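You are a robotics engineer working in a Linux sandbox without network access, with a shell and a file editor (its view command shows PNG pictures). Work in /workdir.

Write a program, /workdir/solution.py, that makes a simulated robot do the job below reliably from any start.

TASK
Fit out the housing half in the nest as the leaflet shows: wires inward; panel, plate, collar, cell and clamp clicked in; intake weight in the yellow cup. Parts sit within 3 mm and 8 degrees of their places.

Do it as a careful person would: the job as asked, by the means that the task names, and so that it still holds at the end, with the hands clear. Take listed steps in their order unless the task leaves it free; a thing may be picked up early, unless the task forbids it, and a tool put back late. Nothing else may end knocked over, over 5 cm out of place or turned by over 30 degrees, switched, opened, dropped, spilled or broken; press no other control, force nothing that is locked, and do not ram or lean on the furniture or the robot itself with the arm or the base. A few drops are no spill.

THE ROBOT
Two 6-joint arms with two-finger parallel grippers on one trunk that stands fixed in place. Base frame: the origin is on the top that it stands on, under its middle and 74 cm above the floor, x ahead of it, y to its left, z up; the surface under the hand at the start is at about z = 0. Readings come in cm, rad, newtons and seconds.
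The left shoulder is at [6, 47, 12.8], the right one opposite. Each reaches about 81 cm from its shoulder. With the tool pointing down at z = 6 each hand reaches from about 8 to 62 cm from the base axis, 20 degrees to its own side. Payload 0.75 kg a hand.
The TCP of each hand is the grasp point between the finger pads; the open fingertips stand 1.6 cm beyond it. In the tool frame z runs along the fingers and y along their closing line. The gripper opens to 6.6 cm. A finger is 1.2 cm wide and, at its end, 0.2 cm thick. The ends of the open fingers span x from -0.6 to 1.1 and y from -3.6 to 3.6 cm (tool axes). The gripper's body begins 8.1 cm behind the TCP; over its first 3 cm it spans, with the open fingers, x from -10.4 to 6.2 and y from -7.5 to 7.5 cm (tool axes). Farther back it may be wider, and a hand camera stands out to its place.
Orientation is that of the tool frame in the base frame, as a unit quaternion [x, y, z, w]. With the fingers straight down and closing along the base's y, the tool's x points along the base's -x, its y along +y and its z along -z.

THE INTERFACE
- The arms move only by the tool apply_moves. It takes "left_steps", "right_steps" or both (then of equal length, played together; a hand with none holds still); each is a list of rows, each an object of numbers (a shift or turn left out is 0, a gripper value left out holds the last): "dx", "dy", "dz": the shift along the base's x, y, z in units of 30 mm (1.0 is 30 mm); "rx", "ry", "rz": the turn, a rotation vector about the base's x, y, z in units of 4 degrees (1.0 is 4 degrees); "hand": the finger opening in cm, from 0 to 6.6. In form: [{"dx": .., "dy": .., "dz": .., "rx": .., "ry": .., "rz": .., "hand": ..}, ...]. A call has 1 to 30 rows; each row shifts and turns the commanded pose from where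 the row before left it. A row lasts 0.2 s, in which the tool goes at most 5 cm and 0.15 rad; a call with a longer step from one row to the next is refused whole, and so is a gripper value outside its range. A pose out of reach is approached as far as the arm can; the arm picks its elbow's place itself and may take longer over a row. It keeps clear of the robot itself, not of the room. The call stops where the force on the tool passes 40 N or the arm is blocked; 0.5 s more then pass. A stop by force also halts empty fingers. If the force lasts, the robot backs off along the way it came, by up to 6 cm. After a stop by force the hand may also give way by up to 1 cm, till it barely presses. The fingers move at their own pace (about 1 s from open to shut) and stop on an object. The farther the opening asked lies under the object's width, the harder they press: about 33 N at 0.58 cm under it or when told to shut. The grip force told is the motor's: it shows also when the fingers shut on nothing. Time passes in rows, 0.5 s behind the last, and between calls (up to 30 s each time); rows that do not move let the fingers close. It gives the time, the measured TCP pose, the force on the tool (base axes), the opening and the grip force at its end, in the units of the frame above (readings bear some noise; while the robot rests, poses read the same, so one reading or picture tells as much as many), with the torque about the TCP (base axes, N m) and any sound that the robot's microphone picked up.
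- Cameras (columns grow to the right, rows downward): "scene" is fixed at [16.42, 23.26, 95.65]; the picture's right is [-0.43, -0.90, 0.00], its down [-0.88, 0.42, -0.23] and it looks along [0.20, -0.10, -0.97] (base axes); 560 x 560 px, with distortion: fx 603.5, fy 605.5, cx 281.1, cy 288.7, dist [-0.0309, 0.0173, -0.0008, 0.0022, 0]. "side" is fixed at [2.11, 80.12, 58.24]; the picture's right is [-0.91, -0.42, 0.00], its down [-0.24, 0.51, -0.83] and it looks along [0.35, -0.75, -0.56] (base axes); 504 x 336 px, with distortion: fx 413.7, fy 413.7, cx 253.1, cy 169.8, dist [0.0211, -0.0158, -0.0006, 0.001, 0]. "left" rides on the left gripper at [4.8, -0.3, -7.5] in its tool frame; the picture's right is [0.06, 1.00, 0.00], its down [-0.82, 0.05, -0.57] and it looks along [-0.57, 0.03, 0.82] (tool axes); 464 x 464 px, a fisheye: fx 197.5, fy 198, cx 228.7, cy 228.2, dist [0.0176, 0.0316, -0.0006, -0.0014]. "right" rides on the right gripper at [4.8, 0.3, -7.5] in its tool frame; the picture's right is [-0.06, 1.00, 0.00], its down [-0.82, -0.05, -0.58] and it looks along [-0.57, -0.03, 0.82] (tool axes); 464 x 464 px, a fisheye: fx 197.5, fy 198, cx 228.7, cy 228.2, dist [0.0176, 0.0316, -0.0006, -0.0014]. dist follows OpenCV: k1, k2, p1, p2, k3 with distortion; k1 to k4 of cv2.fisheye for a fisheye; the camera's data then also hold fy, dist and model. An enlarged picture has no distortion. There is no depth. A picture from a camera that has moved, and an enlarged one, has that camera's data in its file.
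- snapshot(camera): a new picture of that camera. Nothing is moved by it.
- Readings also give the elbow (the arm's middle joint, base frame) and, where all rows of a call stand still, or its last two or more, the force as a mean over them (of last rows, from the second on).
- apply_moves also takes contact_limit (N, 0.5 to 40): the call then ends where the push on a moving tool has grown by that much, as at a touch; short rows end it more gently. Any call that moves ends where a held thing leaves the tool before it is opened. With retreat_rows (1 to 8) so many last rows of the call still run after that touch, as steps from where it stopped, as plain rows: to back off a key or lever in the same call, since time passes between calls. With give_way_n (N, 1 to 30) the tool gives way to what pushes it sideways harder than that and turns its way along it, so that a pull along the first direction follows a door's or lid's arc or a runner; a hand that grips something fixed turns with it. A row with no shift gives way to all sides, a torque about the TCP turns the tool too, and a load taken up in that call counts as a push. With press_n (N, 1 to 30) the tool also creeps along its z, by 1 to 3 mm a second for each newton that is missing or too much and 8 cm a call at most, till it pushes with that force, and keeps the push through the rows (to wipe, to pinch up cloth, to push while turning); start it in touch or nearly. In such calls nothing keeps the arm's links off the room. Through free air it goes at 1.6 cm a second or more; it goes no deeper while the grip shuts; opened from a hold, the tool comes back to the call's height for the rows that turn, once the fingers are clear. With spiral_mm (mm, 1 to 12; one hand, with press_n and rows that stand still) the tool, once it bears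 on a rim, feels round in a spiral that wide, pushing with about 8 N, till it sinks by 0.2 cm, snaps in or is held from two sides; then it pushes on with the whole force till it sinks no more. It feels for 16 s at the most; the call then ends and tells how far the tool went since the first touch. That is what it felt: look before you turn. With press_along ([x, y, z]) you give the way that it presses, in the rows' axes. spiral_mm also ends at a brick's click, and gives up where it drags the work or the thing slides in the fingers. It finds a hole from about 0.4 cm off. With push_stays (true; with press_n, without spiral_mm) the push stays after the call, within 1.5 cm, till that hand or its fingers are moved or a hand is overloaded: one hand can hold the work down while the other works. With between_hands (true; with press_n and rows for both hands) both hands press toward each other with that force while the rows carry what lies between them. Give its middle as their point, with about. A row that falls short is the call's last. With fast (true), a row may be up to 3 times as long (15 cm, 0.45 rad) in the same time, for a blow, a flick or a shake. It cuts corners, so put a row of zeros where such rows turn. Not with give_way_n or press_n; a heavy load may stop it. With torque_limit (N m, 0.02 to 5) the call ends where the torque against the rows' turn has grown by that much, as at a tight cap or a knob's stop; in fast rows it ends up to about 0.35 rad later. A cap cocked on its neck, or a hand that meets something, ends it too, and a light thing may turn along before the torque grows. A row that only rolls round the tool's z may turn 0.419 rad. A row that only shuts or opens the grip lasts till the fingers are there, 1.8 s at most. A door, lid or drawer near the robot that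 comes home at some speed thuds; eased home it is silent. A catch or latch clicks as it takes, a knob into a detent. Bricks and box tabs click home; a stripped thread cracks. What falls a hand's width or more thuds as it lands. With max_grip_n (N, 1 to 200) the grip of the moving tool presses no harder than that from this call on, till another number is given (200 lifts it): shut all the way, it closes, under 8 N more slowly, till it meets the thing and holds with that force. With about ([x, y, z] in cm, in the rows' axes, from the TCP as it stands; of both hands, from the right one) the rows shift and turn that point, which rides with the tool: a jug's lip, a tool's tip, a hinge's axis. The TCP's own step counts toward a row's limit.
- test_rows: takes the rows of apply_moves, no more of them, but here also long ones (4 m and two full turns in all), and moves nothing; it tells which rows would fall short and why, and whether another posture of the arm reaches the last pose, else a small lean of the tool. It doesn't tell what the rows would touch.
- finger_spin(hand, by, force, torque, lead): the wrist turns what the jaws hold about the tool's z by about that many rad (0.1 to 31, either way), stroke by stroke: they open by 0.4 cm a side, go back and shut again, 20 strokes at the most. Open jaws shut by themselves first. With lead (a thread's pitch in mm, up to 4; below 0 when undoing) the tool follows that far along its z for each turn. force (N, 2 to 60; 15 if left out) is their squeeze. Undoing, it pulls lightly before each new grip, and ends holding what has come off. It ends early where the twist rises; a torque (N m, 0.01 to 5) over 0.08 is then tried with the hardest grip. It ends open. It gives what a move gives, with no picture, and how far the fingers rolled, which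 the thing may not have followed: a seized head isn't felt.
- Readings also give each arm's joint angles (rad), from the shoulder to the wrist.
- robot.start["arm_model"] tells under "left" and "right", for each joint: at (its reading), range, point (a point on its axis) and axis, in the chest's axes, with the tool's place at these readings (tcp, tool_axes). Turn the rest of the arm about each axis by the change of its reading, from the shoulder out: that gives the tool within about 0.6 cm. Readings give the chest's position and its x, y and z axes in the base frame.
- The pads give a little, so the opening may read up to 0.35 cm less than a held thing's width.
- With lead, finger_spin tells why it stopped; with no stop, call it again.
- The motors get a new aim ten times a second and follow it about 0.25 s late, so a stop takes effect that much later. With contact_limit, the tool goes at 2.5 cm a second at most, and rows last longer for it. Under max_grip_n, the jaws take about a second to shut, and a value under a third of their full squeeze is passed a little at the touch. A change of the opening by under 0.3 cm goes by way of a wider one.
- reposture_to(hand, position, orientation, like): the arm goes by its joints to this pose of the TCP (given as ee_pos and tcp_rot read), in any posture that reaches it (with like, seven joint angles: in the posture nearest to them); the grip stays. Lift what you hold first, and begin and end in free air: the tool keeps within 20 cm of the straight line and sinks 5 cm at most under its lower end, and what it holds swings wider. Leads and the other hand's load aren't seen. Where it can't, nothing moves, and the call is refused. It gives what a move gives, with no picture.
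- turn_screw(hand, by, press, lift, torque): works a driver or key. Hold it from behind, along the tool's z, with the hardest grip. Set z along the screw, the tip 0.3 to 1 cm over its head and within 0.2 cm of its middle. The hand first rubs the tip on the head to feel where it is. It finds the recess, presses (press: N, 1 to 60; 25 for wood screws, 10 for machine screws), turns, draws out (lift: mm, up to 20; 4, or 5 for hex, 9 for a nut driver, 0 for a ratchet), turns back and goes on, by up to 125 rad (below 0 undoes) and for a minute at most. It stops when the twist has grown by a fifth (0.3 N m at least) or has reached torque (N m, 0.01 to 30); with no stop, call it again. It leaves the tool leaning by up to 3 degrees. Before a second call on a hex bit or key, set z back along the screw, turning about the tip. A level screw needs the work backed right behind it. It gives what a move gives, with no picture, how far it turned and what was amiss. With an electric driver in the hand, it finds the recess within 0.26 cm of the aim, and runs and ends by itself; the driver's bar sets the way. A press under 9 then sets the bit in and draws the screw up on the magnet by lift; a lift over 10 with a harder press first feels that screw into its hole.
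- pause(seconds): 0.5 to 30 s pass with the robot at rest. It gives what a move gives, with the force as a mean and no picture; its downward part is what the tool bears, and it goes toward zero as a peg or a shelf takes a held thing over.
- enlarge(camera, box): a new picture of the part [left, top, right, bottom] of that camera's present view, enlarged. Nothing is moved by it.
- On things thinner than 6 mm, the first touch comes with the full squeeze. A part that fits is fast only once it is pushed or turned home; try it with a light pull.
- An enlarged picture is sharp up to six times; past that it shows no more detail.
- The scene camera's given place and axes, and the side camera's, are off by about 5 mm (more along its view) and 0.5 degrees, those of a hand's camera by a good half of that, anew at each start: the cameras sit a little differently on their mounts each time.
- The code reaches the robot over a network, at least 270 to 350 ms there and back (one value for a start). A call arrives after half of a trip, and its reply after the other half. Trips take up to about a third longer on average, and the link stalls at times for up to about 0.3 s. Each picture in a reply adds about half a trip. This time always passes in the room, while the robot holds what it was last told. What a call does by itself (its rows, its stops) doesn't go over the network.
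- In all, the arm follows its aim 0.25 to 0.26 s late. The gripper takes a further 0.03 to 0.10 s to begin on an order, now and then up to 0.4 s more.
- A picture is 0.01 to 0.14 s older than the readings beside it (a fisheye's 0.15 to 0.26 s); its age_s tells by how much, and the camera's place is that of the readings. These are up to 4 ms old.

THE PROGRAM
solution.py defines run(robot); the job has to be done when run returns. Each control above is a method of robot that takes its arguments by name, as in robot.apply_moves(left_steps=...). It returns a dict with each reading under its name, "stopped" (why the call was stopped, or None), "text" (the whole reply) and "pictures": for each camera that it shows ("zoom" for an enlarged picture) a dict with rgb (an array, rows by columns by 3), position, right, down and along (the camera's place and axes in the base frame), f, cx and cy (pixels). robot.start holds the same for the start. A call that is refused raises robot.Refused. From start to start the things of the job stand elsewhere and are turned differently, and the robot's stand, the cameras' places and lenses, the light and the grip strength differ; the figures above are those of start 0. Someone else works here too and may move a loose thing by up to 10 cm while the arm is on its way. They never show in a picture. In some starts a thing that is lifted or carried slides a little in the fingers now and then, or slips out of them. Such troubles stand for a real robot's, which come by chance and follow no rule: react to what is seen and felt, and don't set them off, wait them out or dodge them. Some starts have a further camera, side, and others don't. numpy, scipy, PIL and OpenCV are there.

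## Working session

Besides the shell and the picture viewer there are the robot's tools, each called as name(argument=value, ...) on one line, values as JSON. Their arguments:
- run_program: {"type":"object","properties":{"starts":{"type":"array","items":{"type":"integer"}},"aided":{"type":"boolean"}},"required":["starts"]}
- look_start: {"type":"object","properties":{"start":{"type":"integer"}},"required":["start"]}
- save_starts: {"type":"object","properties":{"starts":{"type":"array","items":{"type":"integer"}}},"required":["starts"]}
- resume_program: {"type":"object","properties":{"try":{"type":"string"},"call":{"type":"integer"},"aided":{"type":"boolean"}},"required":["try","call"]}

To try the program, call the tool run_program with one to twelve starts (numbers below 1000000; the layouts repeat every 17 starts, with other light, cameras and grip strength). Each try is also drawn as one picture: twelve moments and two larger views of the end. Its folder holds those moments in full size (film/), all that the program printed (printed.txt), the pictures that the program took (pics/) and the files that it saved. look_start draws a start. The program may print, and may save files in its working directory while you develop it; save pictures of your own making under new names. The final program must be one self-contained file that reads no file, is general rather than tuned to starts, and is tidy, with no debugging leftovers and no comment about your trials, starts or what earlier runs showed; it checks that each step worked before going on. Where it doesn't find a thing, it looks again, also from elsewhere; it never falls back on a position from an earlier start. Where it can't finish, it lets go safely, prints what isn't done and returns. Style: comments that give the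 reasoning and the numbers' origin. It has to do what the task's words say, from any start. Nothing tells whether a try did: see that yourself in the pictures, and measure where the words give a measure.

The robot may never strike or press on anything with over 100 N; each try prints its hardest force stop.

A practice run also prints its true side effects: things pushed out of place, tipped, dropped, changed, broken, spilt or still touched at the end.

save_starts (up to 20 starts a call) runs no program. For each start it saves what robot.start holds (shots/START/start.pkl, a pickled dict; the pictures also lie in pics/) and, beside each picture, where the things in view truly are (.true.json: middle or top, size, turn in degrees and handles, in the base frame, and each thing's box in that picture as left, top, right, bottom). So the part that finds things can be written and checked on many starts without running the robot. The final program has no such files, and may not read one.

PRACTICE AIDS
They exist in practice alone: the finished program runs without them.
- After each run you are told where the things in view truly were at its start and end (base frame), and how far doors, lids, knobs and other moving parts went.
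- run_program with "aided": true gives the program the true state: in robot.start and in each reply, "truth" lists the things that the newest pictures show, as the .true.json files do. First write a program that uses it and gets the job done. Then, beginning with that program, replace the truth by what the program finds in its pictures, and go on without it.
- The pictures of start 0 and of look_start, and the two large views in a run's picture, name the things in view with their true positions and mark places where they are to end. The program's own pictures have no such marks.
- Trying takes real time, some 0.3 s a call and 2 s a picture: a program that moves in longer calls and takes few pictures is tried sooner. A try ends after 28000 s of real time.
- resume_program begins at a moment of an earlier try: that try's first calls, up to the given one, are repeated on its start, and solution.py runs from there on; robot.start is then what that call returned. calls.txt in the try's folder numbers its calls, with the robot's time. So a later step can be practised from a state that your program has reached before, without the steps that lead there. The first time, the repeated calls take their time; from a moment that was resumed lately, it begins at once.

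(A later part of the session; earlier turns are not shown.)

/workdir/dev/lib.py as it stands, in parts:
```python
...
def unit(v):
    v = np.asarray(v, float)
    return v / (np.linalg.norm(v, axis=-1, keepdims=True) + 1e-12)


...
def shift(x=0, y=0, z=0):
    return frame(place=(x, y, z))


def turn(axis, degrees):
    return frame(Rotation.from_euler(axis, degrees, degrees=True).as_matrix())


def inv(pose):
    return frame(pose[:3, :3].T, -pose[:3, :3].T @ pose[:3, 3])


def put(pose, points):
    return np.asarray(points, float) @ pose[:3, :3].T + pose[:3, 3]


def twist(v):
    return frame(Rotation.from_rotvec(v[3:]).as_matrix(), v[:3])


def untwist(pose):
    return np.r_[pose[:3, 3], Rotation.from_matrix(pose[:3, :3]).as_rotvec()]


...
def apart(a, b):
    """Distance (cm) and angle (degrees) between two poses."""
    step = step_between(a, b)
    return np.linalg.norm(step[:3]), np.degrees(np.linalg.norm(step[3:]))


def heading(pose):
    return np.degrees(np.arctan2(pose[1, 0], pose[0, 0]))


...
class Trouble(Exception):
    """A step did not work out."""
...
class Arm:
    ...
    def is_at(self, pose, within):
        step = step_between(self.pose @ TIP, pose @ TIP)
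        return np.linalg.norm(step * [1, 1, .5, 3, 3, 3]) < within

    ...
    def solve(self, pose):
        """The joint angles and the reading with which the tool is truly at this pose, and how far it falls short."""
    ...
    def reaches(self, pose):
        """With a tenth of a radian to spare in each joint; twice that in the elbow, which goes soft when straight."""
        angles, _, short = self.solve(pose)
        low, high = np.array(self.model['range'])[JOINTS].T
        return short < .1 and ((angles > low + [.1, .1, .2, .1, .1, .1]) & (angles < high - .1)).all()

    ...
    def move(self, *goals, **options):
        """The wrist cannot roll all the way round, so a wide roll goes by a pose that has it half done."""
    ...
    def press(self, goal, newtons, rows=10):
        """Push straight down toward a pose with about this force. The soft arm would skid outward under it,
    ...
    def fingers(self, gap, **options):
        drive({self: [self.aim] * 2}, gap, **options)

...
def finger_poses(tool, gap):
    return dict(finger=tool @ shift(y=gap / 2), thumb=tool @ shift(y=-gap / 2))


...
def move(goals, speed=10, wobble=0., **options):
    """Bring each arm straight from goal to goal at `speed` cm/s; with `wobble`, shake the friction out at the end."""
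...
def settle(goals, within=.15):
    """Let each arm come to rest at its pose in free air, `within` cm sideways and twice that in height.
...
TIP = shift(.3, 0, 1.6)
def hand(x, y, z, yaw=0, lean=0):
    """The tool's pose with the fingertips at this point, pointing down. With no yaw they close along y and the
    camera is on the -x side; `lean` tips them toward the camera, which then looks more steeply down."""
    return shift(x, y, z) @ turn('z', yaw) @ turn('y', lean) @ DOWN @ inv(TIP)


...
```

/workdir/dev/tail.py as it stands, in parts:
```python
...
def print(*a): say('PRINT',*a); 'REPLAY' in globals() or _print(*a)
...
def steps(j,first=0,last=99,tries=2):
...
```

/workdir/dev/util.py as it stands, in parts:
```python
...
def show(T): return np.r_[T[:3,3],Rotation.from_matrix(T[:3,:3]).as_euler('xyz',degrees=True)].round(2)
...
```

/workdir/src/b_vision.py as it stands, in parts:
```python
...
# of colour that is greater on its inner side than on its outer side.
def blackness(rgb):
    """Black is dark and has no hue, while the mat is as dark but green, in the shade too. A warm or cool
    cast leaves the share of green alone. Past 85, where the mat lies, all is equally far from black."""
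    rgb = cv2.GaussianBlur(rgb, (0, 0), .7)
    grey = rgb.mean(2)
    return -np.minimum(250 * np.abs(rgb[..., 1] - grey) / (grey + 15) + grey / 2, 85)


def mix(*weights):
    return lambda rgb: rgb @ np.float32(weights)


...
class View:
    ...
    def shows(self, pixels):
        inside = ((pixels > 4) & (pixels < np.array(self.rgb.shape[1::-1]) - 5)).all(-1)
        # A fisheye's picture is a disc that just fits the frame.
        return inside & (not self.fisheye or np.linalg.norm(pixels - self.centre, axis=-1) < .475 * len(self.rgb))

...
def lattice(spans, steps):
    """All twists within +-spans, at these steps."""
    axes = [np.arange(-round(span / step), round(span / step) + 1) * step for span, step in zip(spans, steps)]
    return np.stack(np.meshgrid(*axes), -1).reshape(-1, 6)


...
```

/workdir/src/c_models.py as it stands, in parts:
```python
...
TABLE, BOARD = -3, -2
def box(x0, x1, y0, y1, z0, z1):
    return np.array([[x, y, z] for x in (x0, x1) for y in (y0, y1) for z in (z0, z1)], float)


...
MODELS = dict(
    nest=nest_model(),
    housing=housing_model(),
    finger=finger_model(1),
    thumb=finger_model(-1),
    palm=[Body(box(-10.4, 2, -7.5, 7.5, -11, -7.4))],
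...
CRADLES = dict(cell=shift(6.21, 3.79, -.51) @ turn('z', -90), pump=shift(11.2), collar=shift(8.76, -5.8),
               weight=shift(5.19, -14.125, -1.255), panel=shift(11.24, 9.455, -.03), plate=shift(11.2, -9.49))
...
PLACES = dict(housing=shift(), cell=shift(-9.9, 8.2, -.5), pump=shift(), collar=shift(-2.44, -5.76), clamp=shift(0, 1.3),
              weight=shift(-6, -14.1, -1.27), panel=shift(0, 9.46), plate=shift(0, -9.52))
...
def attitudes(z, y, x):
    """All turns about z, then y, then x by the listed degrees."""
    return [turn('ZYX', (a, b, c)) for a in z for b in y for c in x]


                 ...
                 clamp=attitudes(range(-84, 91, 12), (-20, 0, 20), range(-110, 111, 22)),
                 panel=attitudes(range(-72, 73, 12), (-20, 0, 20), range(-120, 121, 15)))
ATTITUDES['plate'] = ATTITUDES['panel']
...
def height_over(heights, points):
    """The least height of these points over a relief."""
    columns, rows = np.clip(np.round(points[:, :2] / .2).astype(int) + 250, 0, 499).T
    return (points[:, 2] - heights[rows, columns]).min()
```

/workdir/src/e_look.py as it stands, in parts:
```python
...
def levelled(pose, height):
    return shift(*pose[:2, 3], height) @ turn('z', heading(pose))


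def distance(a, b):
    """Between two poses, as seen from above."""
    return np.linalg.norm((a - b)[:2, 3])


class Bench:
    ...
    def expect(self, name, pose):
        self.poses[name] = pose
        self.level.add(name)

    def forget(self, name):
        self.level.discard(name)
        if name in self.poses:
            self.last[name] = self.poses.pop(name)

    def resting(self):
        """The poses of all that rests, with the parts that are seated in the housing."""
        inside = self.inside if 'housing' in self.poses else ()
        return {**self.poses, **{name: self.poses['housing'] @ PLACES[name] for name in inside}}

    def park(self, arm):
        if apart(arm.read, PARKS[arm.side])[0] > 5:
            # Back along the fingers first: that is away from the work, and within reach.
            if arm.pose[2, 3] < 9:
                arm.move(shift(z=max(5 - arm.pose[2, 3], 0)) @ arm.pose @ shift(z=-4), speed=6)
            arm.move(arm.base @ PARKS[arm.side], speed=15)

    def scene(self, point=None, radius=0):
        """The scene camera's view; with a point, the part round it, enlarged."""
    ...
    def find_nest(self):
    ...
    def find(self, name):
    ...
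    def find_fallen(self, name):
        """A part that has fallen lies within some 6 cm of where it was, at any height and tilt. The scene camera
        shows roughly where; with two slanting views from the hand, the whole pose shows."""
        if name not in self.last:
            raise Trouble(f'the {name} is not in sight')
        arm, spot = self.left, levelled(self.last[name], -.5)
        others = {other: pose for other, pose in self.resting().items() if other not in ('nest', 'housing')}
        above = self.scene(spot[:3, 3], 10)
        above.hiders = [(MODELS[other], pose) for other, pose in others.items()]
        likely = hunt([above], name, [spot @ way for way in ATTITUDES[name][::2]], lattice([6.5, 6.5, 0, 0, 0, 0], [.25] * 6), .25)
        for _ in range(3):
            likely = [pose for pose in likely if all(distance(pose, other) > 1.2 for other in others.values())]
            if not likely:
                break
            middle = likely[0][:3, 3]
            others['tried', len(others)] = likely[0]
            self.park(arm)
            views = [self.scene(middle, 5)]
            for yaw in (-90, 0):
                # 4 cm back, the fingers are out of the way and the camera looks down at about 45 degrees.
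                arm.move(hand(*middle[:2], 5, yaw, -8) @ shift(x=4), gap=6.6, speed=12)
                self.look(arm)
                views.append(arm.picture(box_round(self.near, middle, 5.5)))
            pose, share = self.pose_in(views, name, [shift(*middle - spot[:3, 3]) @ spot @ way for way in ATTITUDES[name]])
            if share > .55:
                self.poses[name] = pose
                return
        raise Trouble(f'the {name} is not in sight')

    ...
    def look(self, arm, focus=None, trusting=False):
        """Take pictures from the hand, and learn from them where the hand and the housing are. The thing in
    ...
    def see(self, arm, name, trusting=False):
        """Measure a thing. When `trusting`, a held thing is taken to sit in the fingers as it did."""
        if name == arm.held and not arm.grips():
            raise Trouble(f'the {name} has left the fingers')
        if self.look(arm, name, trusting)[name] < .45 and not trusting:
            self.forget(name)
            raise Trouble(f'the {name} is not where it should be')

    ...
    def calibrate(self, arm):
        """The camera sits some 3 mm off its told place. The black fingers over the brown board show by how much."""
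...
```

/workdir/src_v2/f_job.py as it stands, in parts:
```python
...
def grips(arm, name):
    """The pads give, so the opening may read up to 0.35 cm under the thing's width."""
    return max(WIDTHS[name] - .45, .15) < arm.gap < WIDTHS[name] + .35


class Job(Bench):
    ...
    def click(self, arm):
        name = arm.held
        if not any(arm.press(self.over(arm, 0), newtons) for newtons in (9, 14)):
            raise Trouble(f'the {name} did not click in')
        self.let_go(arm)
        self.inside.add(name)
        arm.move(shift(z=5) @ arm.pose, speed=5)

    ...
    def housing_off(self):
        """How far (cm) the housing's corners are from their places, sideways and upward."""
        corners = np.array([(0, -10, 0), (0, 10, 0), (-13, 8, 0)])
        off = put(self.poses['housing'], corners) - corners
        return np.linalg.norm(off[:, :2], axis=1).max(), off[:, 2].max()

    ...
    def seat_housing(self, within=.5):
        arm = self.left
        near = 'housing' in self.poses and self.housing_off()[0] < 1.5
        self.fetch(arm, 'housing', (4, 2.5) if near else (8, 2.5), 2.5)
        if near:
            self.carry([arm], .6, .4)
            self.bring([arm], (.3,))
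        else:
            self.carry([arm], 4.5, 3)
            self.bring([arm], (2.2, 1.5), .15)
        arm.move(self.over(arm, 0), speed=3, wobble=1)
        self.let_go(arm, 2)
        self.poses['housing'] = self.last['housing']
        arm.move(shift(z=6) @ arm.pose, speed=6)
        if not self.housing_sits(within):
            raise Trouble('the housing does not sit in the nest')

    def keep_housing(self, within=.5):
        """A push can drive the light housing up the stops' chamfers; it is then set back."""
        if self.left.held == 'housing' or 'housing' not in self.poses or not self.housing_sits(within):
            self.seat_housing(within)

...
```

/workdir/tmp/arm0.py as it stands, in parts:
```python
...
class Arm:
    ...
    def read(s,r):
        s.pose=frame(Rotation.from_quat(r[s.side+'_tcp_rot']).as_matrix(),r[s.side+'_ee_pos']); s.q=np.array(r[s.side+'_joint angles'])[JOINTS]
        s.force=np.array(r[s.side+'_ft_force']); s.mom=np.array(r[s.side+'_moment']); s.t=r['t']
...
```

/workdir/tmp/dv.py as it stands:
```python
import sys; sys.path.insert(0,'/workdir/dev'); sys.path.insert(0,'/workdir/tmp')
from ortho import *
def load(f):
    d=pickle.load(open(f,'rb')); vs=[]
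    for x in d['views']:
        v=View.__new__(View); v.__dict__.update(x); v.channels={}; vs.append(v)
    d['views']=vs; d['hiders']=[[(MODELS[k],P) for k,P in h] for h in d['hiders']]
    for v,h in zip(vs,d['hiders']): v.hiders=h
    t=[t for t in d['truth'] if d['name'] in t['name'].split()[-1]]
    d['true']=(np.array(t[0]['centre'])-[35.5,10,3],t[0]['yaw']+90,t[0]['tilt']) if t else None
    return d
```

View /workdir/tmp/m.png

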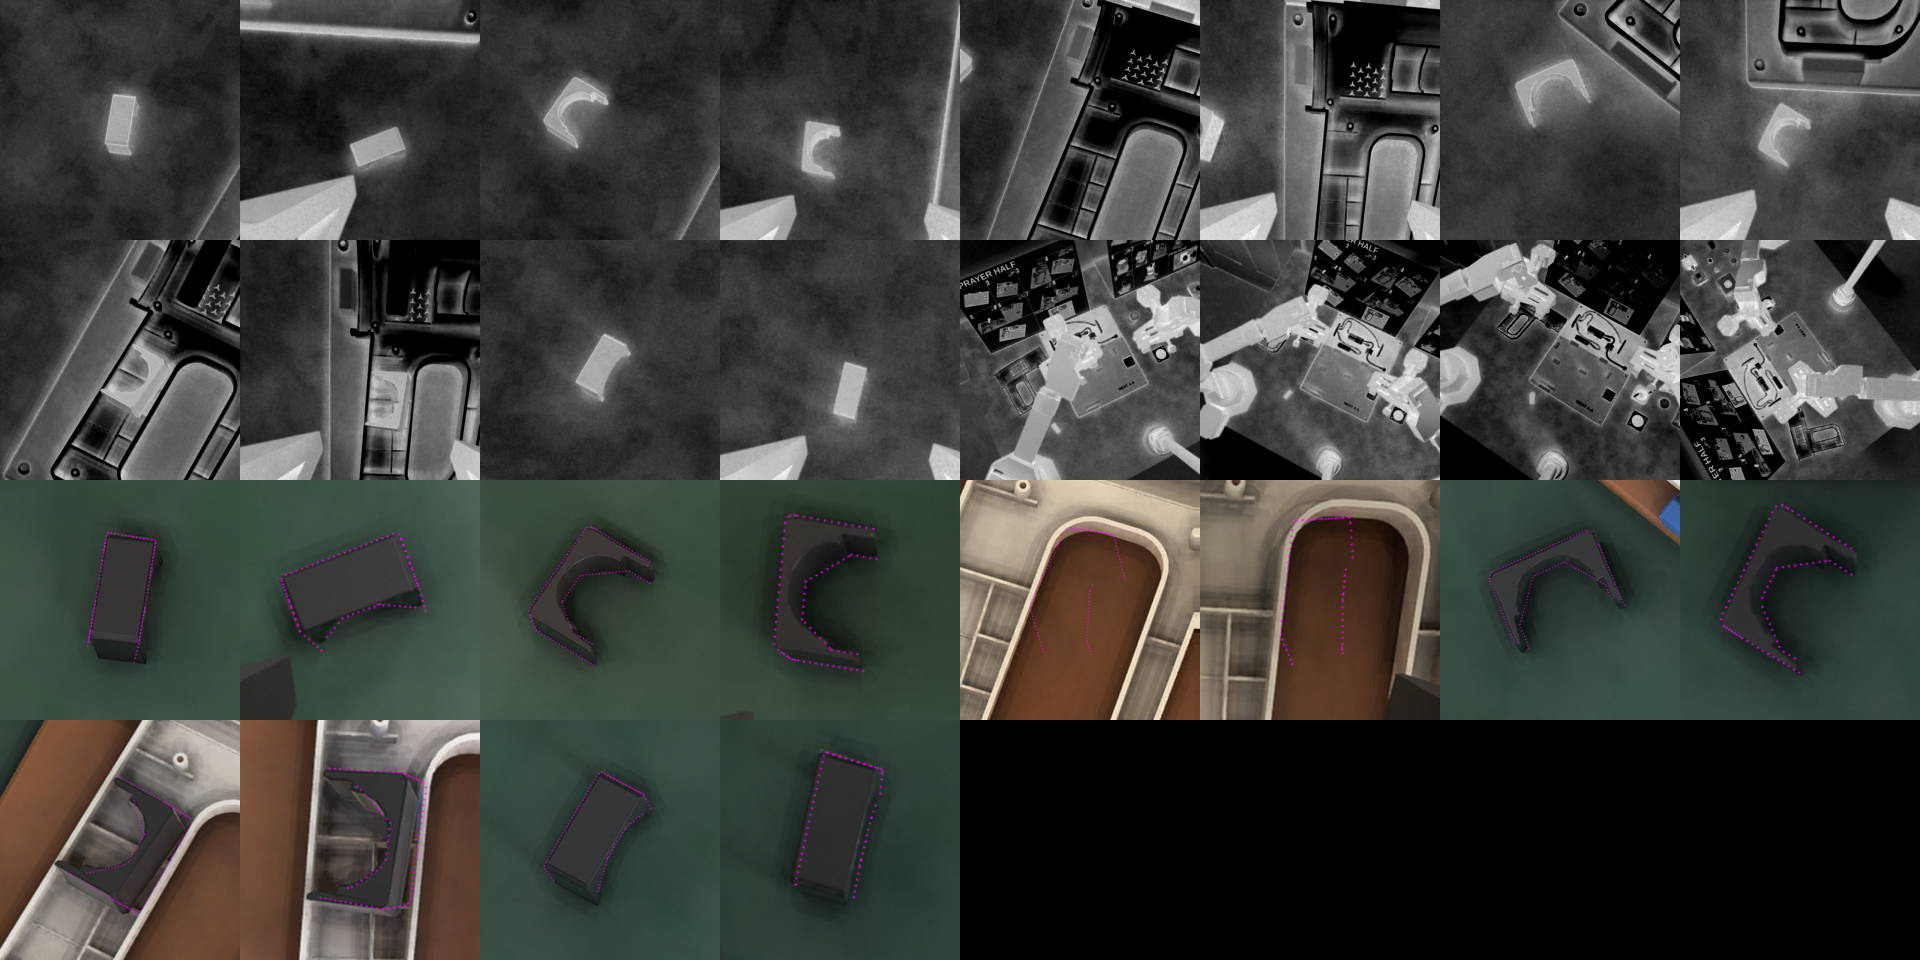

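```bash
cd /workdir && python3 - <<'E'
p='src/b_vision.py'; s=open(p).read()
old=s[s.index("def blackness"):s.index("def mix(")]
s=s.replace(old,'''def blackness(rgb):
    """Black is dark and has no hue, while the mat is as dark but green, in the shade too. Red against blue counts
    less, for a warm or cool cast shifts it. Past 85, about where the mat lies, all is equally far from black."""
    red, green, blue = cv2.split(cv2.GaussianBlur(rgb, (0, 0), .7))
    grey = (red + green + blue) / 3
    return -np.minimum(np.hypot(250 * (green - grey), 55 * (red - blue)) / (grey + 15) + grey / 2, 85)


''')
open(p,'w').write(s)
p='src/e_look.py'; s=open(p).read()
s=s.replace("within some 6 cm of where it was","within some 8 cm of where it was").replace("self.scene(spot[:3, 3], 10)","self.scene(spot[:3, 3], 11.5)").replace("lattice([6.5, 6.5, 0, 0, 0, 0], [.25] * 6), .25)","lattice([8, 8, 0, 0, 0, 0], [.25] * 6), .25)")
open(p,'w').write(s)
E
rm src/f_job.py; cat > src/f_hands.py <<'E'


# ---------------------------------------------------------------- handling
# A hold is the tool's pose in a thing's frame, and the thing's width between the pads.
Hold = namedtuple('Hold', 'grip width')
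# The holds for fitting. They keep the fingertips out of the housing's pockets and off the wires and tubes. The lean
# lets the camera see past the fingers, brings the far cradles within reach and parts the hands on pump and collar.
USUAL = dict(housing=Hold(hand(-7.5, 1.27, -1.1, -2.8), 1.5), cell=Hold(hand(0, -.3, .35, 90), 5.04),
             pump=Hold(hand(0, 2.2, -.35, 90, 25), 2.42), collar=Hold(hand(0, .2, .6, -90, 25), 1.7),
             clamp=Hold(hand(0, .2, .5, -90, 25), 3.6), weight=Hold(hand(0, 2.3, -.3, -90), .6),
             panel=Hold(hand(.4, 0, 1.25, 180, 25), .57), plate=Hold(hand(.4, 0, 1.25, 180, 25), .47))
PALE = 'collar', 'panel', 'plate'


def holds(points, yaw, width, lean, depths, roll=0):
    """Holds round these points, with the fingertips so deep past them: facing either way, leaning by up to
    `lean` degrees, and rolled about the thing's y by up to `roll`."""
    return [Hold(turn('y', rolled) @ shift(*point) @ turn('ZY', (way, leant)) @ hand(0, 0, -depth), width)
            for point in points for way in (yaw, yaw - 180) for leant in range(-lean, lean + 1, 5) for depth in depths
            for rolled in range(-roll, roll + 1, 10)]


# The holds for picking up a part that has fallen.
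HOLDS = dict(
    cell=holds([(x, 0, 0) for x in (0, -1, 1)], 0, 1.43, 30, (.4, .2)) + holds([(0, 0, 0)], 90, 5.04, 25, (-.1, -.35)),
    pump=holds([(0, y, 0) for y in (2.2, 1.2, .2)], 90, 2.42, 25, (.4, .2), roll=90),
    collar=holds([(0, 0, 0)], 90, 1.7, 25, (-.6,)) + holds([(-.2, 0, 0)], 0, 2.55, 90, (.4, .2)),
    clamp=holds([(0, 0, .5)], 90, 3.6, 140, (.3, 0, -.3)),
    weight=holds([(0, y, 0) for y in (2.3, 1.4)], 90, .62, 25, (.3, .15)),
    **{name: holds([(0, 0, 1.25)], 0, USUAL[name].width, 25, (0,)) + holds([(0, 0, 0)], 90, 5.64, 140, (.4, .2, 0, -.15))
       for name in ('panel', 'plate')})


def room(heights, tool, gap):
    """The least height of the gripper, its fingers this far open, over a relief."""
    # The body's span is that of the robot's description; each piece is felt along the lines between its corners.
    pieces = [put(tool, box(-10.4, 6.2, -7.5, 7.5, -11.1, -8.1))]
    pieces += [put(pose, body.corners) for name, pose in finger_poses(tool, gap).items() for body in MODELS[name]]
    part = np.linspace(0, .5, 8)[:, None, None, None]
    return height_over(heights, np.vstack([(part * corners + (1 - part) * corners[:, None]).reshape(-1, 3) for corners in pieces]))


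def slant(tool):
    """Degrees between the fingers and straight down."""
    return np.degrees(np.arccos(np.clip(-tool[2, 2], -1, 1)))


class Hands(Bench):
    """Picking up, carrying and setting down."""

    def relief(self, without):
        return relief({name: pose for name, pose in self.resting().items() if name != without})

    def pick(self, arm, name, hold, heights=(2.2,), opening=1.4):
        """Look at the thing from each of these heights, then take it."""
        def over(height):
            # The fingers come down beside the thing, as nearly from above as their closing line allows.
            tool = self.poses[name] @ hold.grip
            return shift(*height * unit([0, 0, 1] - tool[:3, 1] * tool[2, 1])) @ tool

        arm.move(over(heights[0]) @ shift(z=-3), over(heights[0]), wobble=1.3, gap=hold.width + opening)
        for height in heights[1:]:
            self.see(arm, name)
            settle({arm: over(height)}, .25)
        self.see(arm, name)
        if not arm.is_at(over(heights[-1]), .4):
            settle({arm: over(heights[-1])}, .25)
            self.see(arm, name)
        wanted = over(0)
        self.forget(name)
        settle({arm: wanted}, .15)
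        arm.fingers(0)
        # The pads centre the thing and square it up; along them it stays where it was.
        offset = untwist(inv(arm.pose @ TIP) @ wanted @ TIP) * [1, 0, 1, 0, 1, 0]
        arm.held, arm.width, arm.goal, arm.snapped = name, hold.width, None, False
        arm.gripped = arm.in_hand = TIP @ twist(offset) @ inv(hold.grip @ TIP)
        if not arm.grips():
            raise Trouble(f'the fingers missed the {name}')

    def let_go(self, arm, wider=.8):
        """Open a little, so as not to shove what stands near, and rise from the thing."""
        self.last[arm.held], arm.held = arm.pose @ arm.in_hand, None
        arm.fingers(arm.width + wider)
        self.withdraw(arm)

    def withdraw(self, arm):
        tool = arm.pose
        arm.move(shift(*4.5 * unit([0, 0, 1] - tool[:3, 1] * tool[2, 1])) @ tool, speed=5)

    def place(self, name):
        return PLACES[name] if name in ('housing', 'weight') else self.poses['housing'] @ PLACES[name]

    def over(self, arm, height, x=0, y=0):
        """The tool's pose that has the held thing so high over where it is bound for, and so far aside."""
        # The collar's flange has to pass the inner end of its seat, so it gets 1 mm of room on that side.
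        goal = shift(.1 * (arm.held == 'collar')) @ self.place(arm.held) if arm.goal is None else arm.goal
        return shift(x, y, height) @ goal @ inv(arm.in_hand)

    def carry(self, arms, clear, *way):
        """Lift what the arms hold to the height `clear` over where it is bound for, and take it along a way
        of (height, x, y) from there."""
        rises = {arm: self.over(arm, clear)[2, 3] - arm.pose[2, 3] for arm in arms}
        if max(rises.values()) > .2:
            move({arm: [shift(z=max(rise, 0)) @ arm.pose] for arm, rise in rises.items()}, speed=5)
        move({arm: [self.over(arm, *point) for point in way] for arm in arms}, speed=6, wobble=1.3)

    def bring(self, arms, heights, within=.1):
        """Lower what the arms hold by stages, with a look before each."""
        for height in heights:
            for arm in arms:
                # Over the white housing a white part shows too few edges to be measured anew.
                self.see(arm, arm.held, trusting=arm.held in PALE and arm.goal is None)
            settle({arm: self.over(arm, height) for arm in arms}, within if height == heights[-1] else .2)

    def set_down(self, arm, goal, gap=.15):
        """Take the held thing to a pose and let it go this high over it."""
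        arm.goal = goal
        now = arm.pose @ arm.in_hand
        if distance(now, goal) < 1.5 and apart(now, goal)[1] < 20:
            self.carry([arm], 1.3, [1.3])
            self.bring([arm], (gap,))
        else:
            # 4 cm over the housing's rim, the longest part clears all that is fitted.
            clear = max(4, min(now[2, 3] + 2.5, 5)) - goal[2, 3]
            self.carry([arm], clear, [clear], [2.4])
            self.bring([arm], (1.5, gap))
        self.let_go(arm)

    def lower(self, arm):
        """Set the held thing down on whatever is straight under it."""
        heights, pose = self.relief(arm.held), arm.pose @ arm.in_hand
        corners = put(pose, np.vstack([piece.corners for piece in MODELS[arm.held]]))
        fall = min(height_over(heights, corners), room(heights, arm.pose, arm.gap + .8)) - .2
        if fall > 0:
            arm.move(shift(z=-fall) @ arm.pose, speed=3)
        self.let_go(arm)

    def plan(self, name, goals):
        """The arm, hold and goal with which a part can be taken as it lies and set down, with the gripper clear
        of all else at both ends and as upright as may be. Each goal comes with a cost."""
        pose, heights, plans = self.poses[name], self.relief(name), []
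        for hold in HOLDS[name]:
            start = pose @ hold.grip
            if slant(start) < 60 and (spare := min(room(heights, start, hold.width + way) for way in (0, 1, 1.3))) > .05:
                for cost, goal in goals:
                    end = goal @ hold.grip
                    if slant(end) < 60 and room(heights, shift(z=.15) @ end, hold.width + .8) > .05:
                        # Deep holds are firm, roomy ones are safe, and short turns twist the wires least.
                        cost += (slant(start) ** 2 + slant(end) ** 2) / 1000 + apart(start, end)[1] / 200
                        plans.append((cost - 2 * (inv(hold.grip @ TIP)[2, 3] < 0) * 0 + depth_cost(hold) - 4 * min(spare, .3), hold, goal))
        for _, hold, goal in sorted(plans, key=lambda plan: plan[0]):
            ends = pose @ hold.grip, goal @ hold.grip
            for arm in self.arms:
                if all(arm.reaches(shift(z=z) @ end) for end in ends for z in (0, 4.5)) \
                        and abs(arm.solve(ends[0])[0][5] - arm.solve(ends[1])[0][5]) < 3:
                    return arm, hold, goal
        raise Trouble(f'the {name} lies out of the fingers\' reach')

    def shift_part(self, name, goals, gap=.15):
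        """Take a part as it lies and set it down at one of these goals. How it then lies has to be seen anew."""
        arm, hold, goal = self.plan(name, goals)
        for other in self.arms:
            if other is not arm:
                self.park(other)
        self.pick(arm, name, hold, (3.5, 2), opening=1)
        self.set_down(arm, goal, gap)
E
python3 - <<'E'
p='/workdir/src/f_hands.py'; s=open(p).read()
s=s.replace("Hold = namedtuple('Hold', 'grip width')","Hold = namedtuple('Hold', 'grip width cost', defaults=[0])")
s=s.replace('''    return [Hold(turn('y', rolled) @ shift(*point) @ turn('ZY', (way, leant)) @ hand(0, 0, -depth), width)
''','''    return [Hold(turn('y', rolled) @ shift(*point) @ turn('ZY', (way, leant)) @ hand(0, 0, -depth), width,
                 3 * (depths[0] - depth) + .3 * points.index(point))
''')
s=s.replace('''`lean` degrees, and rolled about the thing's y by up to `roll`."""''','''`lean` degrees, and rolled about the thing's y by up to `roll`. The first point and depth are the firmest."""''')
s=s.replace('''                        # Deep holds are firm, roomy ones are safe, and short turns twist the wires least.
                        cost += (slant(start) ** 2 + slant(end) ** 2) / 1000 + apart(start, end)[1] / 200
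                        plans.append((cost - 2 * (inv(hold.grip @ TIP)[2, 3] < 0) * 0 + depth_cost(hold) - 4 * min(spare, .3), hold, goal))
''','''                        # A hand that slants by 30 degrees is as unwelcome as 2 mm less room or a half turn.
                        cost += (slant(start) ** 2 + slant(end) ** 2) / 1000 + apart(start, end)[1] / 200
                        plans.append((cost + hold.cost - 4 * min(spare, .3), hold, goal))
''')
s=s.replace("# A hold is the tool's pose in a thing's frame, and the thing's width between the pads.","# A hold is the tool's pose in a thing's frame, the thing's width between the pads, and how much less firm it is than the best.")
open(p,'w').write(s)
E
cat > src/g_job.py <<'E'


# ---------------------------------------------------------------- the job
# The table beside the board, where the housing came from, is free for standing the clamp up.
SPARE = shift(-7, 21, TABLE)


class Job(Hands):
    """The leaflet's steps. Each can be taken up again from whatever state a mishap has left."""

    def begin(self):
        """Find the nest, and let each hand learn its camera's place and its own error over the bare board."""
        self.park(self.right)
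        self.park(self.left)
        self.find_nest()
        self.find('housing')
        for arm, y in ((self.right, -9), (self.left, -3)):
            arm.move(hand(-9, 2 * y + 15 * (arm is self.left), 20), hand(-9, y, 6.5), speed=15, wobble=1.3)
            self.calibrate(arm)
            self.look(arm)
            if arm is self.right:
                self.park(arm)
        self.withdraw(self.left)

    def homes(self, name):
        """Where a part can be put to be taken afresh, each with a cost."""
        if name == 'clamp':
            return [(cost, SPARE @ shift(z=height) @ turn('ZX', (yaw, tilt))) for yaw in range(-180, 180, 30)
                    for cost, height, tilt in ((0, .9, 0), (8, .8, 90), (8, .8, -90))]
        if name == 'pump':
            return [(abs(roll) / 5, CRADLES[name] @ turn('y', roll)) for roll in (0, -30, 30, -60, 60)]
        return [(0, CRADLES[name])]

    def handy(self, name):
        """Whether a part lies so that it can be taken with its usual hold."""
        pose, hold = self.poses[name], USUAL[name]
        if name in ('pump', 'collar'):
            # Both hands have to fit, and the tube must not be strained.
            cm, degrees = apart(pose, CRADLES[name])
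            return cm < 1.2 and degrees < 16
        tool = pose @ hold.grip
        return (pose[2, 2] > np.cos(np.radians(25)) and room(self.relief(name), tool, hold.width + 1.4) > .05
                and self.left.reaches(tool) and self.left.reaches(shift(z=4.5) @ tool))

    def present(self, name):
        """Find a part if it is not known, and put it back the right way up if it lies awkwardly."""
        for _ in range(4):
            if name not in self.poses:
                self.find(name)
            pose = self.poses[name]
            if name in ('cell', 'collar'):
                # Round, so any side may count as the top.
                self.poses[name] = pose @ turn('x', -np.degrees(np.arctan2(pose[2, 1], pose[2, 2])))
            if name == 'clamp' and abs(heading(pose)) > 90:
                # Alike from both ends, so the nearer way round will do.
                self.poses[name] = pose @ turn('z', 180)
            if self.handy(name):
                return
            self.shift_part(name, self.homes(name))
        raise Trouble(f'the {name} will not lie so that it can be taken')

    def fetch(self, arm, name, *heights):
        if arm.held != name:
            self.present(name)
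            for other in self.arms:
                if other is not arm and not other.held:
                    self.park(other)
            self.pick(arm, name, USUAL[name], *heights)

    def click(self, arm):
        """A part snaps in under some 5 N; the second push is for one that rubs."""
        name = arm.held
        for newtons in (9, 14):
            if not arm.snapped:
                arm.press(self.over(arm, 0), newtons)
        if not arm.snapped:
            raise Trouble(f'the {name} did not click in')
        self.inside.add(name)
        self.let_go(arm)

    def housing_off(self):
        """How far (cm) the housing's corners are from their places, sideways and upward."""
        corners = np.array([(0, -10, 0), (0, 10, 0), (-13, 8, 0)])
        off = put(self.poses['housing'], corners) - corners
        return np.linalg.norm(off[:, :2], axis=1).max(), off[:, 2].max()

    def housing_sits(self, within):
        """A look from the left hand, which leaves the housing's height open."""
        arm = self.left
        if distance(arm.pose, shift(-3)) > 16:
            arm.move(hand(-5, 3, 7, -40), speed=12)
        self.level.discard('housing')
        self.see(arm, 'housing')
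        aside, up = self.housing_off()
        if aside > within or up > .35:
            return False
        self.expect('housing', levelled(self.poses['housing'], 0))
        return True

    def seat_housing(self, within=.5):
        arm = self.left
        if arm.held != 'housing':
            if 'housing' not in self.poses:
                self.find('housing')
            self.pick(arm, 'housing', USUAL['housing'], (4, 2.5) if self.housing_off()[0] < 1.5 else (8, 2.5), 2.5)
        cm, degrees = apart(arm.pose @ arm.in_hand, PLACES['housing'])
        if cm < 1 and degrees < 4:
            self.carry([arm], .6, [.6], [.4])
            self.bring([arm], (.3,))
        else:
            self.carry([arm], 4.5, [4.5], [3])
            self.bring([arm], (2.2, 1.5), .15)
        arm.move(self.over(arm, 0), speed=3, wobble=1)
        self.let_go(arm, 2)
        self.poses['housing'] = self.last['housing']
        if not self.housing_sits(within):
            raise Trouble('the housing does not sit in the nest')

    def keep_housing(self, within=.5):
        """A push can drive the light housing up the stops' chamfers; it is then set back."""
        if self.left.held != 'housing' and 'housing' not in self.poses:
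            self.find('housing')
        if self.left.held == 'housing' or not self.housing_sits(within):
            self.seat_housing(within)

    def true_housing(self):
        """At the end it is to be well within the task's 3 mm."""
        self.keep_housing(.22)

    def seat(self, name, clear, way, heights, *looks):
        arm = self.left
        if name not in self.inside:
            self.fetch(arm, name, *looks)
            self.carry([arm], clear, *way)
            if name in PALE:
                # The way ends outside the housing, over the brown board, where a slide in the fingers shows.
                self.see(arm, name)
                arm.move(self.over(arm, way[-1][0]), self.over(arm, 2), speed=6, wobble=1.3)
            self.bring([arm], heights)
            self.click(arm)

    def seat_cell(self):
        self.seat('cell', 4, ([4], [2.5]), (1.6, .8))

    def seat_collar(self):
        """A short tube ties the collar to the pump, so a hand takes each and they travel together."""
        left, right = self.arms
        if 'collar' not in self.inside:
            if not (left.held and right.held):
                for arm in self.arms:
                    if arm.held:
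                        self.put_back(arm)
                self.present('pump')
                self.present('collar')
                self.fetch(left, 'pump')
                right.move(shift(0, -14, 11) @ CRADLES['collar'] @ USUAL['collar'].grip, speed=15)
                self.pick(right, 'collar', USUAL['collar'])
            self.forget('weight')
            self.carry(self.arms, 5, [5], [2.8])
            self.bring(self.arms, (1.8, .9))
            self.click(right)
        if right.pose[1, 3] > -20:
            right.move(shift(0, -10, 8) @ right.pose)
        self.park(right)

    def lay(self, name, cm, degrees, gap):
        """A part that does not click is looked at, and lifted into its place again till it lies this near to it."""
        for _ in range(3):
            if name in self.poses:
                self.see(self.left, name)
            else:
                self.find(name)
            pose = self.poses[name]
            if name == 'weight':
                pose = self.poses[name] = pose @ turn('y', np.degrees(np.arctan2(pose[2, 0], pose[2, 2])))
            if (np.array(apart(pose, self.place(name))) < [cm, degrees]).all():
                return
            self.shift_part(name, [(0, self.place(name))], gap)
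        raise Trouble(f'the {name} does not lie in its place')

    def seat_pump(self):
        """The fingers don't fit into the pump's box, so it is let go 6 mm over its bed."""
        arm = self.left
        if 'pump' not in self.inside:
            if arm.held:
                self.bring([arm], (.6,))
                self.let_go(arm)
                self.expect('pump', self.place('pump'))
            self.lay('pump', .28, 6, .6)
            self.forget('pump')
            self.inside.add('pump')

    def seat_clamp(self):
        self.seat('clamp', 6, ([6], [3.2]), (2.2, 1), (6, 2.5))

    def seat_weight(self):
        """Its tube is so bent that the weight has come down in the cup along with the collar, as a rule."""
        arm = self.left
        self.expect('weight', PLACES['weight'])
        arm.move(shift(z=2) @ arm.pose, shift(z=4) @ PLACES['weight'] @ USUAL['weight'].grip, wobble=1.3, gap=4)
        self.lay('weight', .25, 6, .1)

    def seat_panel(self):
        """The lamp's wires lie behind the pump's cradle and would catch on its horns. The panel rises as the cell's
        wires slacken, and goes 2.5 cm too far, so that they are drawn over the horns and come down by the housing."""
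        self.seat('panel', 3.2, ([7, 7], [9, 2], [7, -2.5, 2], [3, -2.5, 2]), (1, .5))

    def seat_plate(self):
        self.seat('plate', 3.5, ([3.5, 0, -2.3],), (1, .5))

    def put_back(self, arm):
        """Return the held part to where it can be taken afresh. The light collar cannot drag the pump far."""
        name, pose = arm.held, arm.pose @ arm.in_hand
        if arm.goal is not None:
            self.set_down(arm, arm.goal)
        elif name == 'collar' and distance(pose, CRADLES[name]) > 3.5:
            self.lower(arm)
        else:
            self.set_down(arm, SPARE @ shift(z=.9) if name == 'clamp' else CRADLES[name])
        self.forget(name)

    def recover(self, again):
        """After a mishap, see what is still in the fingers. One that has failed twice is put back, for a new hold."""
        for arm in self.arms:
            if arm.held:
                arm.fingers(0)
                if not arm.grips():
                    # What has fallen may have dragged its partner along.
                    if arm.held in ('pump', 'collar'):
                        self.forget('pump')
                        self.forget('collar')
                    self.let_go(arm)
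            elif arm.pose[2, 3] < 4:
                self.withdraw(arm)
        for arm in self.arms:
            if arm.held and arm.held != 'housing' and (arm.goal is not None or again % 2 == 0 and 'collar' not in self.inside
                                                       or again % 2 == 0 and arm.held != 'pump'):
                self.put_back(arm)

    def finish(self):
        """Leave nothing in the fingers, and the hands clear."""
        for arm in self.arms[::-1]:
            if arm.held:
                self.lower(arm)
        for arm in self.arms[::-1]:
            self.park(arm)


STEPS = (Job.begin, Job.seat_housing, Job.seat_cell, Job.keep_housing, Job.seat_collar, Job.seat_pump, Job.keep_housing,
         Job.seat_clamp, Job.keep_housing, Job.seat_weight, Job.seat_panel, Job.keep_housing, Job.seat_plate, Job.true_housing)
ATTEMPTS = 6


def attempt(job, step):
    for again in range(ATTEMPTS):
        try:
            if again:
                job.recover(again)
            step(job)
            return True
        except (Trouble, job.robot.Refused) as trouble:
            print(step.__name__, trouble)
    return False


def run(robot):
    job = Job(robot)
    for step in STEPS:
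        if not attempt(job, step):
            break
    attempt(job, Job.finish)
E
python3 - <<'E'
p='/workdir/src/c_models.py'; s=open(p).read()
s=s.replace("""                 panel=attitudes(range(-72""","""                 weight=attitudes(range(-60, 61, 10), [0], range(-30, 31, 15)),
                 panel=attitudes(range(-72""")
open(p,'w').write(s)
E
python3 build.py; cat > tmp/tp.py <<'E'
"""offline test of handy() and plan()"""
from dv import *
st=pickle.load(open('/workdir/shots/3/start.pkl','rb'))
class Rb: start=st
def job():
    j=Job(Rb()); j.left.base=j.right.base=inv(shift(35.5,10,3))
    for n,p in dict(CRADLES,nest=np.eye(4),housing=np.eye(4)).items(): j.expect(n,p)
    return j
def P(x,y,z,rx=0,ry=0,rz=0): return shift(x,y,z)@turn('xyz',(rx,ry,rz))
def tryit(j,name,pose,goals=None):
    j.poses[name]=pose; t=time.time()
    try:
        h=j.handy(name); arm,hold,goal=j.plan(name,goals or j.homes(name)); a,b=pose@hold.grip,goal@hold.grip
        print(name,show(pose).round(1),'handy',h,arm.side,hold.width,'tip',(inv(pose)@a@TIP)[:3,3].round(1),'slant',round(slant(a)),round(slant(b)),'lean',np.sign(a[2,0]),'room',round(room(j.relief(name),a,hold.width+1),2),'goal',show(goal).round(0),f'{time.time()-t:.1f}s')
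    except Trouble as e: print(name,show(pose).round(1),'handy',h,e)
if __name__=='__main__':
    j=job()
    for n in ('cell','panel','plate','pump','collar'): print(n,j.handy(n),room(j.relief(n),CRADLES[n]@USUAL[n].grip,USUAL[n].width+1.4))
    for p in (P(-8.6,6.9,.2,0,-2,-2),P(5.4,4.2,-.3,0,-10,-127),P(1,7.2,0,0,-20,-1),P(0,6.5,-1.2,0,0,-80),P(2,0,-.5,0,0,-90),P(7,-1.5,-1.28,0,0,-20)): tryit(j,'cell',p)
    del j.poses['cell']; j.inside.add('cell')
    for p in (P(11.3,-1,-.1,-10,2,2),P(8,1,-.7,0,40,-112),P(0,.5,.3,5,20,5)): tryit(j,'pump',p)
    tryit(j,'pump',P(0,.5,0,0,10,0),[(0,PLACES['pump'])])
    j.poses['pump']=CRADLES['pump']
    for p in (P(8.8,-5.1,.3,0,15,-15),P(8,-7.8,-.7,0,0,30),P(7,-7,-1.1,0,85,0)): tryit(j,'collar',p)
    del j.poses['pump'],j.poses['collar']; j.inside|={'pump','collar'}; j.poses['weight']=PLACES['weight']
    for p in (P(-7.7,21.6,-2.2,-90,0,-5),P(-20,9,-2.2,-90,0,-27),P(-20,9,-2.2,90,0,60),P(-7.5,7.8,-.1,71,0,-3),P(-10,-8,-1.2,90,0,30),P(0,7,-1,90,0,10)): tryit(j,'clamp',p)
    del j.poses['clamp']; j.inside.add('clamp')
    for p in (P(-5.6,-14.1,-1.27,0,0,4),P(-3.5,-13,-1.27,0,0,14)): tryit(j,'weight',p,[(0,PLACES['weight'])])
    j.poses['weight']=PLACES['weight']
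    for p in (P(11,8.4,0,48),P(11,10.6,-.3,-50),P(11,7,-1.3,80),P(11,12,-1.7,-100),P(6.5,9,-1.6,-90),P(0,7,0,85,0,10)): tryit(j,'panel',p)
    del j.poses['panel']; j.inside.add('panel')
    for p in (P(11,-8.4,0,-48),P(11,-10.6,-.3,50),P(11,-12.2,-1.72,90),P(12,-6.8,-1.72,-90),P(6.8,-11,-1.72,90,0,20)): tryit(j,'plate',p)
E
python3 tmp/tp.py
```

```text
cell True 1.8399999999999999
panel True 3.1354763476518603
plate True 2.571016917978034
pump True 1.56547634765186
collar True 1.020419900317238
cell [-8.6  6.9  0.2  0.  -2.  -2. ] handy True left 5.04 tip [-0.   0.   0.1] slant 2 0 lean -1.0 room 0.81 goal [  6.   4.  -1.   0.   0. -90.] 0.7s
cell [   5.4    4.2   -0.3    0.   -10.  -127. ] handy True left 5.04 tip [-0.   0.   0.1] slant 11 5 lean 1.0 room 0.36 goal [  6.   4.  -1.   0.   0. -90.] 0.8s
cell [  1.    7.2   0.    0.  -20.   -1. ] handy True left 1.43 tip [-0.1 -0.  -0.4] slant 10 10 lean -1.0 room 0.67 goal [  6.   4.  -1.   0.   0. -90.] 1.5s
cell [  0.    6.5  -1.2   0.    0.  -80. ] handy False the cell lies out of the fingers' reach
cell [  2.    0.   -0.5   0.    0.  -90. ] handy True left 5.04 tip [ 0.  -0.   0.1] slant 5 5 lean 1.0 room 0.67 goal [  6.   4.  -1.   0.   0. -90.] 0.8s
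cell [  7.   -1.5  -1.3   0.    0.  -20. ] handy False left 1.43 tip [-0.  -0.  -0.4] slant 0 0 lean -1.0 room 0.32 goal [  6.   4.  -1.   0.   0. -90.] 0.7s
pump [ 11.3  -1.   -0.1 -10.    2.    2. ] handy True left 2.42 tip [-0.   2.2 -0.4] slant 5 5 lean 1.0 room 1.04 goal [11.  0.  0.  0.  0.  0.] 4.1s
pump [   8.     1.    -0.7    0.    40.  -112. ] handy False left 2.42 tip [ 0.2  1.2 -0.3] slant 10 30 lean -1.0 room 0.58 goal [11.  0.  0.  0.  0.  0.] 4.2s
pump [ 0.   0.5  0.3  5.  20.   5. ] handy False left 2.42 tip [ 0.1  2.2 -0.4] slant 5 20 lean -1.0 room 1.21 goal [11.  0.  0.  0.  0.  0.] 4.6s
pump [ 0.   0.5  0.   0.  10.   0. ] handy False left 2.42 tip [ 0.   2.2 -0.2] slant 0 10 lean -1.0 room 1.0 goal [0. 0. 0. 0. 0. 0.] 3.2s
collar [  8.8  -5.1   0.3  -0.   15.  -15. ] handy False left 2.55 tip [-0.1  0.  -0.4] slant 5 10 lean -1.0 room 0.48 goal [ 9. -6.  0.  0.  0.  0.] 1.4s
collar [ 8.  -7.8 -0.7  0.   0.  30. ] handy False left 1.7 tip [-0.   0.1  0.6] slant 5 5 lean -1.0 room 0.48 goal [ 9. -6.  0.  0.  0.  0.] 1.6s
collar [ 7.  -7.  -1.1  0.  85.   0. ] handy False the collar lies out of the fingers' reach
clamp [ -7.7  21.6  -2.2 -90.    0.   -5. ] handy False left 3.6 tip [0.  0.2 0.3] slant 40 50 lean 1.0 room 0.44 goal [-7. 21. -2.  0.  0.  0.] 2.4s
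clamp [-20.    9.   -2.2 -90.    0.  -27. ] handy False left 3.6 tip [0.  0.2 0.3] slant 40 50 lean 1.0 room 0.44 goal [-7. 21. -2.  0.  0.  0.] 2.4s
clamp [-20.    9.   -2.2  90.    0.   60. ] handy False left 3.6 tip [-0.  -0.3  0.4] slant 30 60 lean 1.0 room 0.44 goal [-7. 21. -2.  0.  0. 90.] 2.5s
clamp [-7.5  7.8 -0.1 71.   0.  -3. ] handy False left 3.6 tip [0.  0.2 0.7] slant 36 35 lean 1.0 room 0.14 goal [-7. 21. -2.  0.  0.  0.] 1.2s
clamp [-10.   -8.   -1.2  90.    0.   30. ] handy False left 3.6 tip [ 0.  -0.3  0.5] slant 0 0 lean -1.0 room 0.5 goal [-7. 21. -2. 90.  0. 30.] 1.9s
clamp [ 0.  7. -1. 90.  0. 10.] handy False left 3.6 tip [0.  0.3 0.5] slant 5 5 lean 1.0 room 0.48 goal [-7. 21. -2. 90.  0.  0.] 1.0s
weight [ -5.6 -14.1  -1.3   0.    0.    4. ] handy True left 0.62 tip [-0.   2.3 -0.3] slant 0 0 lean -1.0 room 0.43 goal [ -6. -14.  -1.   0.   0.   0.] 0.5s
weight [ -3.5 -13.   -1.3   0.    0.   14. ] handy False left 0.62 tip [-0.   2.3 -0.3] slant 5 5 lean -1.0 room 0.36 goal [ -6. -14.  -1.   0.   0.   0.] 0.5s
panel [11.   8.4  0.  48.   0.   0. ] handy False left 5.64 tip [ 0.  -0.2 -0.4] slant 23 25 lean 1.0 room 1.55 goal [11.  9. -0.  0.  0.  0.] 0.8s
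panel [ 11.   10.6  -0.3 -50.    0.    0. ] handy False left 5.64 tip [ 0.   0.2 -0.4] slant 25 25 lean 1.0 room 1.25 goal [11.  9. -0.  0.  0.  0.] 0.8s
panel [11.   7.  -1.3 80.   0.   0. ] handy False left 5.64 tip [ 0.  -0.3 -0.3] slant 35 45 lean 1.0 room 0.26 goal [11.  9. -0.  0.  0.  0.] 0.8s
panel [  11.    12.    -1.7 -100.     0.     0. ] handy False the panel lies out of the fingers' reach
panel [  6.5   9.   -1.6 -90.    0.    0. ] handy False the panel lies out of the fingers' reach
panel [ 0.  7.  0. 85.  0. 10.] handy False left 5.64 tip [-0.   0.1  0.1] slant 40 45 lean 1.0 room 0.12 goal [11.  9. -0.  0.  0.  0.] 0.6s
plate [ 11.   -8.4   0.  -48.    0.    0. ] handy False left 0.47 tip [-0.  -0.   1.2] slant 51 20 lean -1.0 room 0.28 goal [11. -9.  0.  0.  0.  0.] 18.2s
plate [ 11.  -10.6  -0.3  50.    0.    0. ] handy False the plate lies out of the fingers' reach
plate [ 11.  -12.2  -1.7  90.    0.    0. ] handy False the plate lies out of the fingers' reach
plate [ 12.   -6.8  -1.7 -90.    0.    0. ] handy False the plate lies out of the fingers' reach
plate [  6.8 -11.   -1.7  90.    0.   20. ] handy False the plate lies out of the fingers' reach
```

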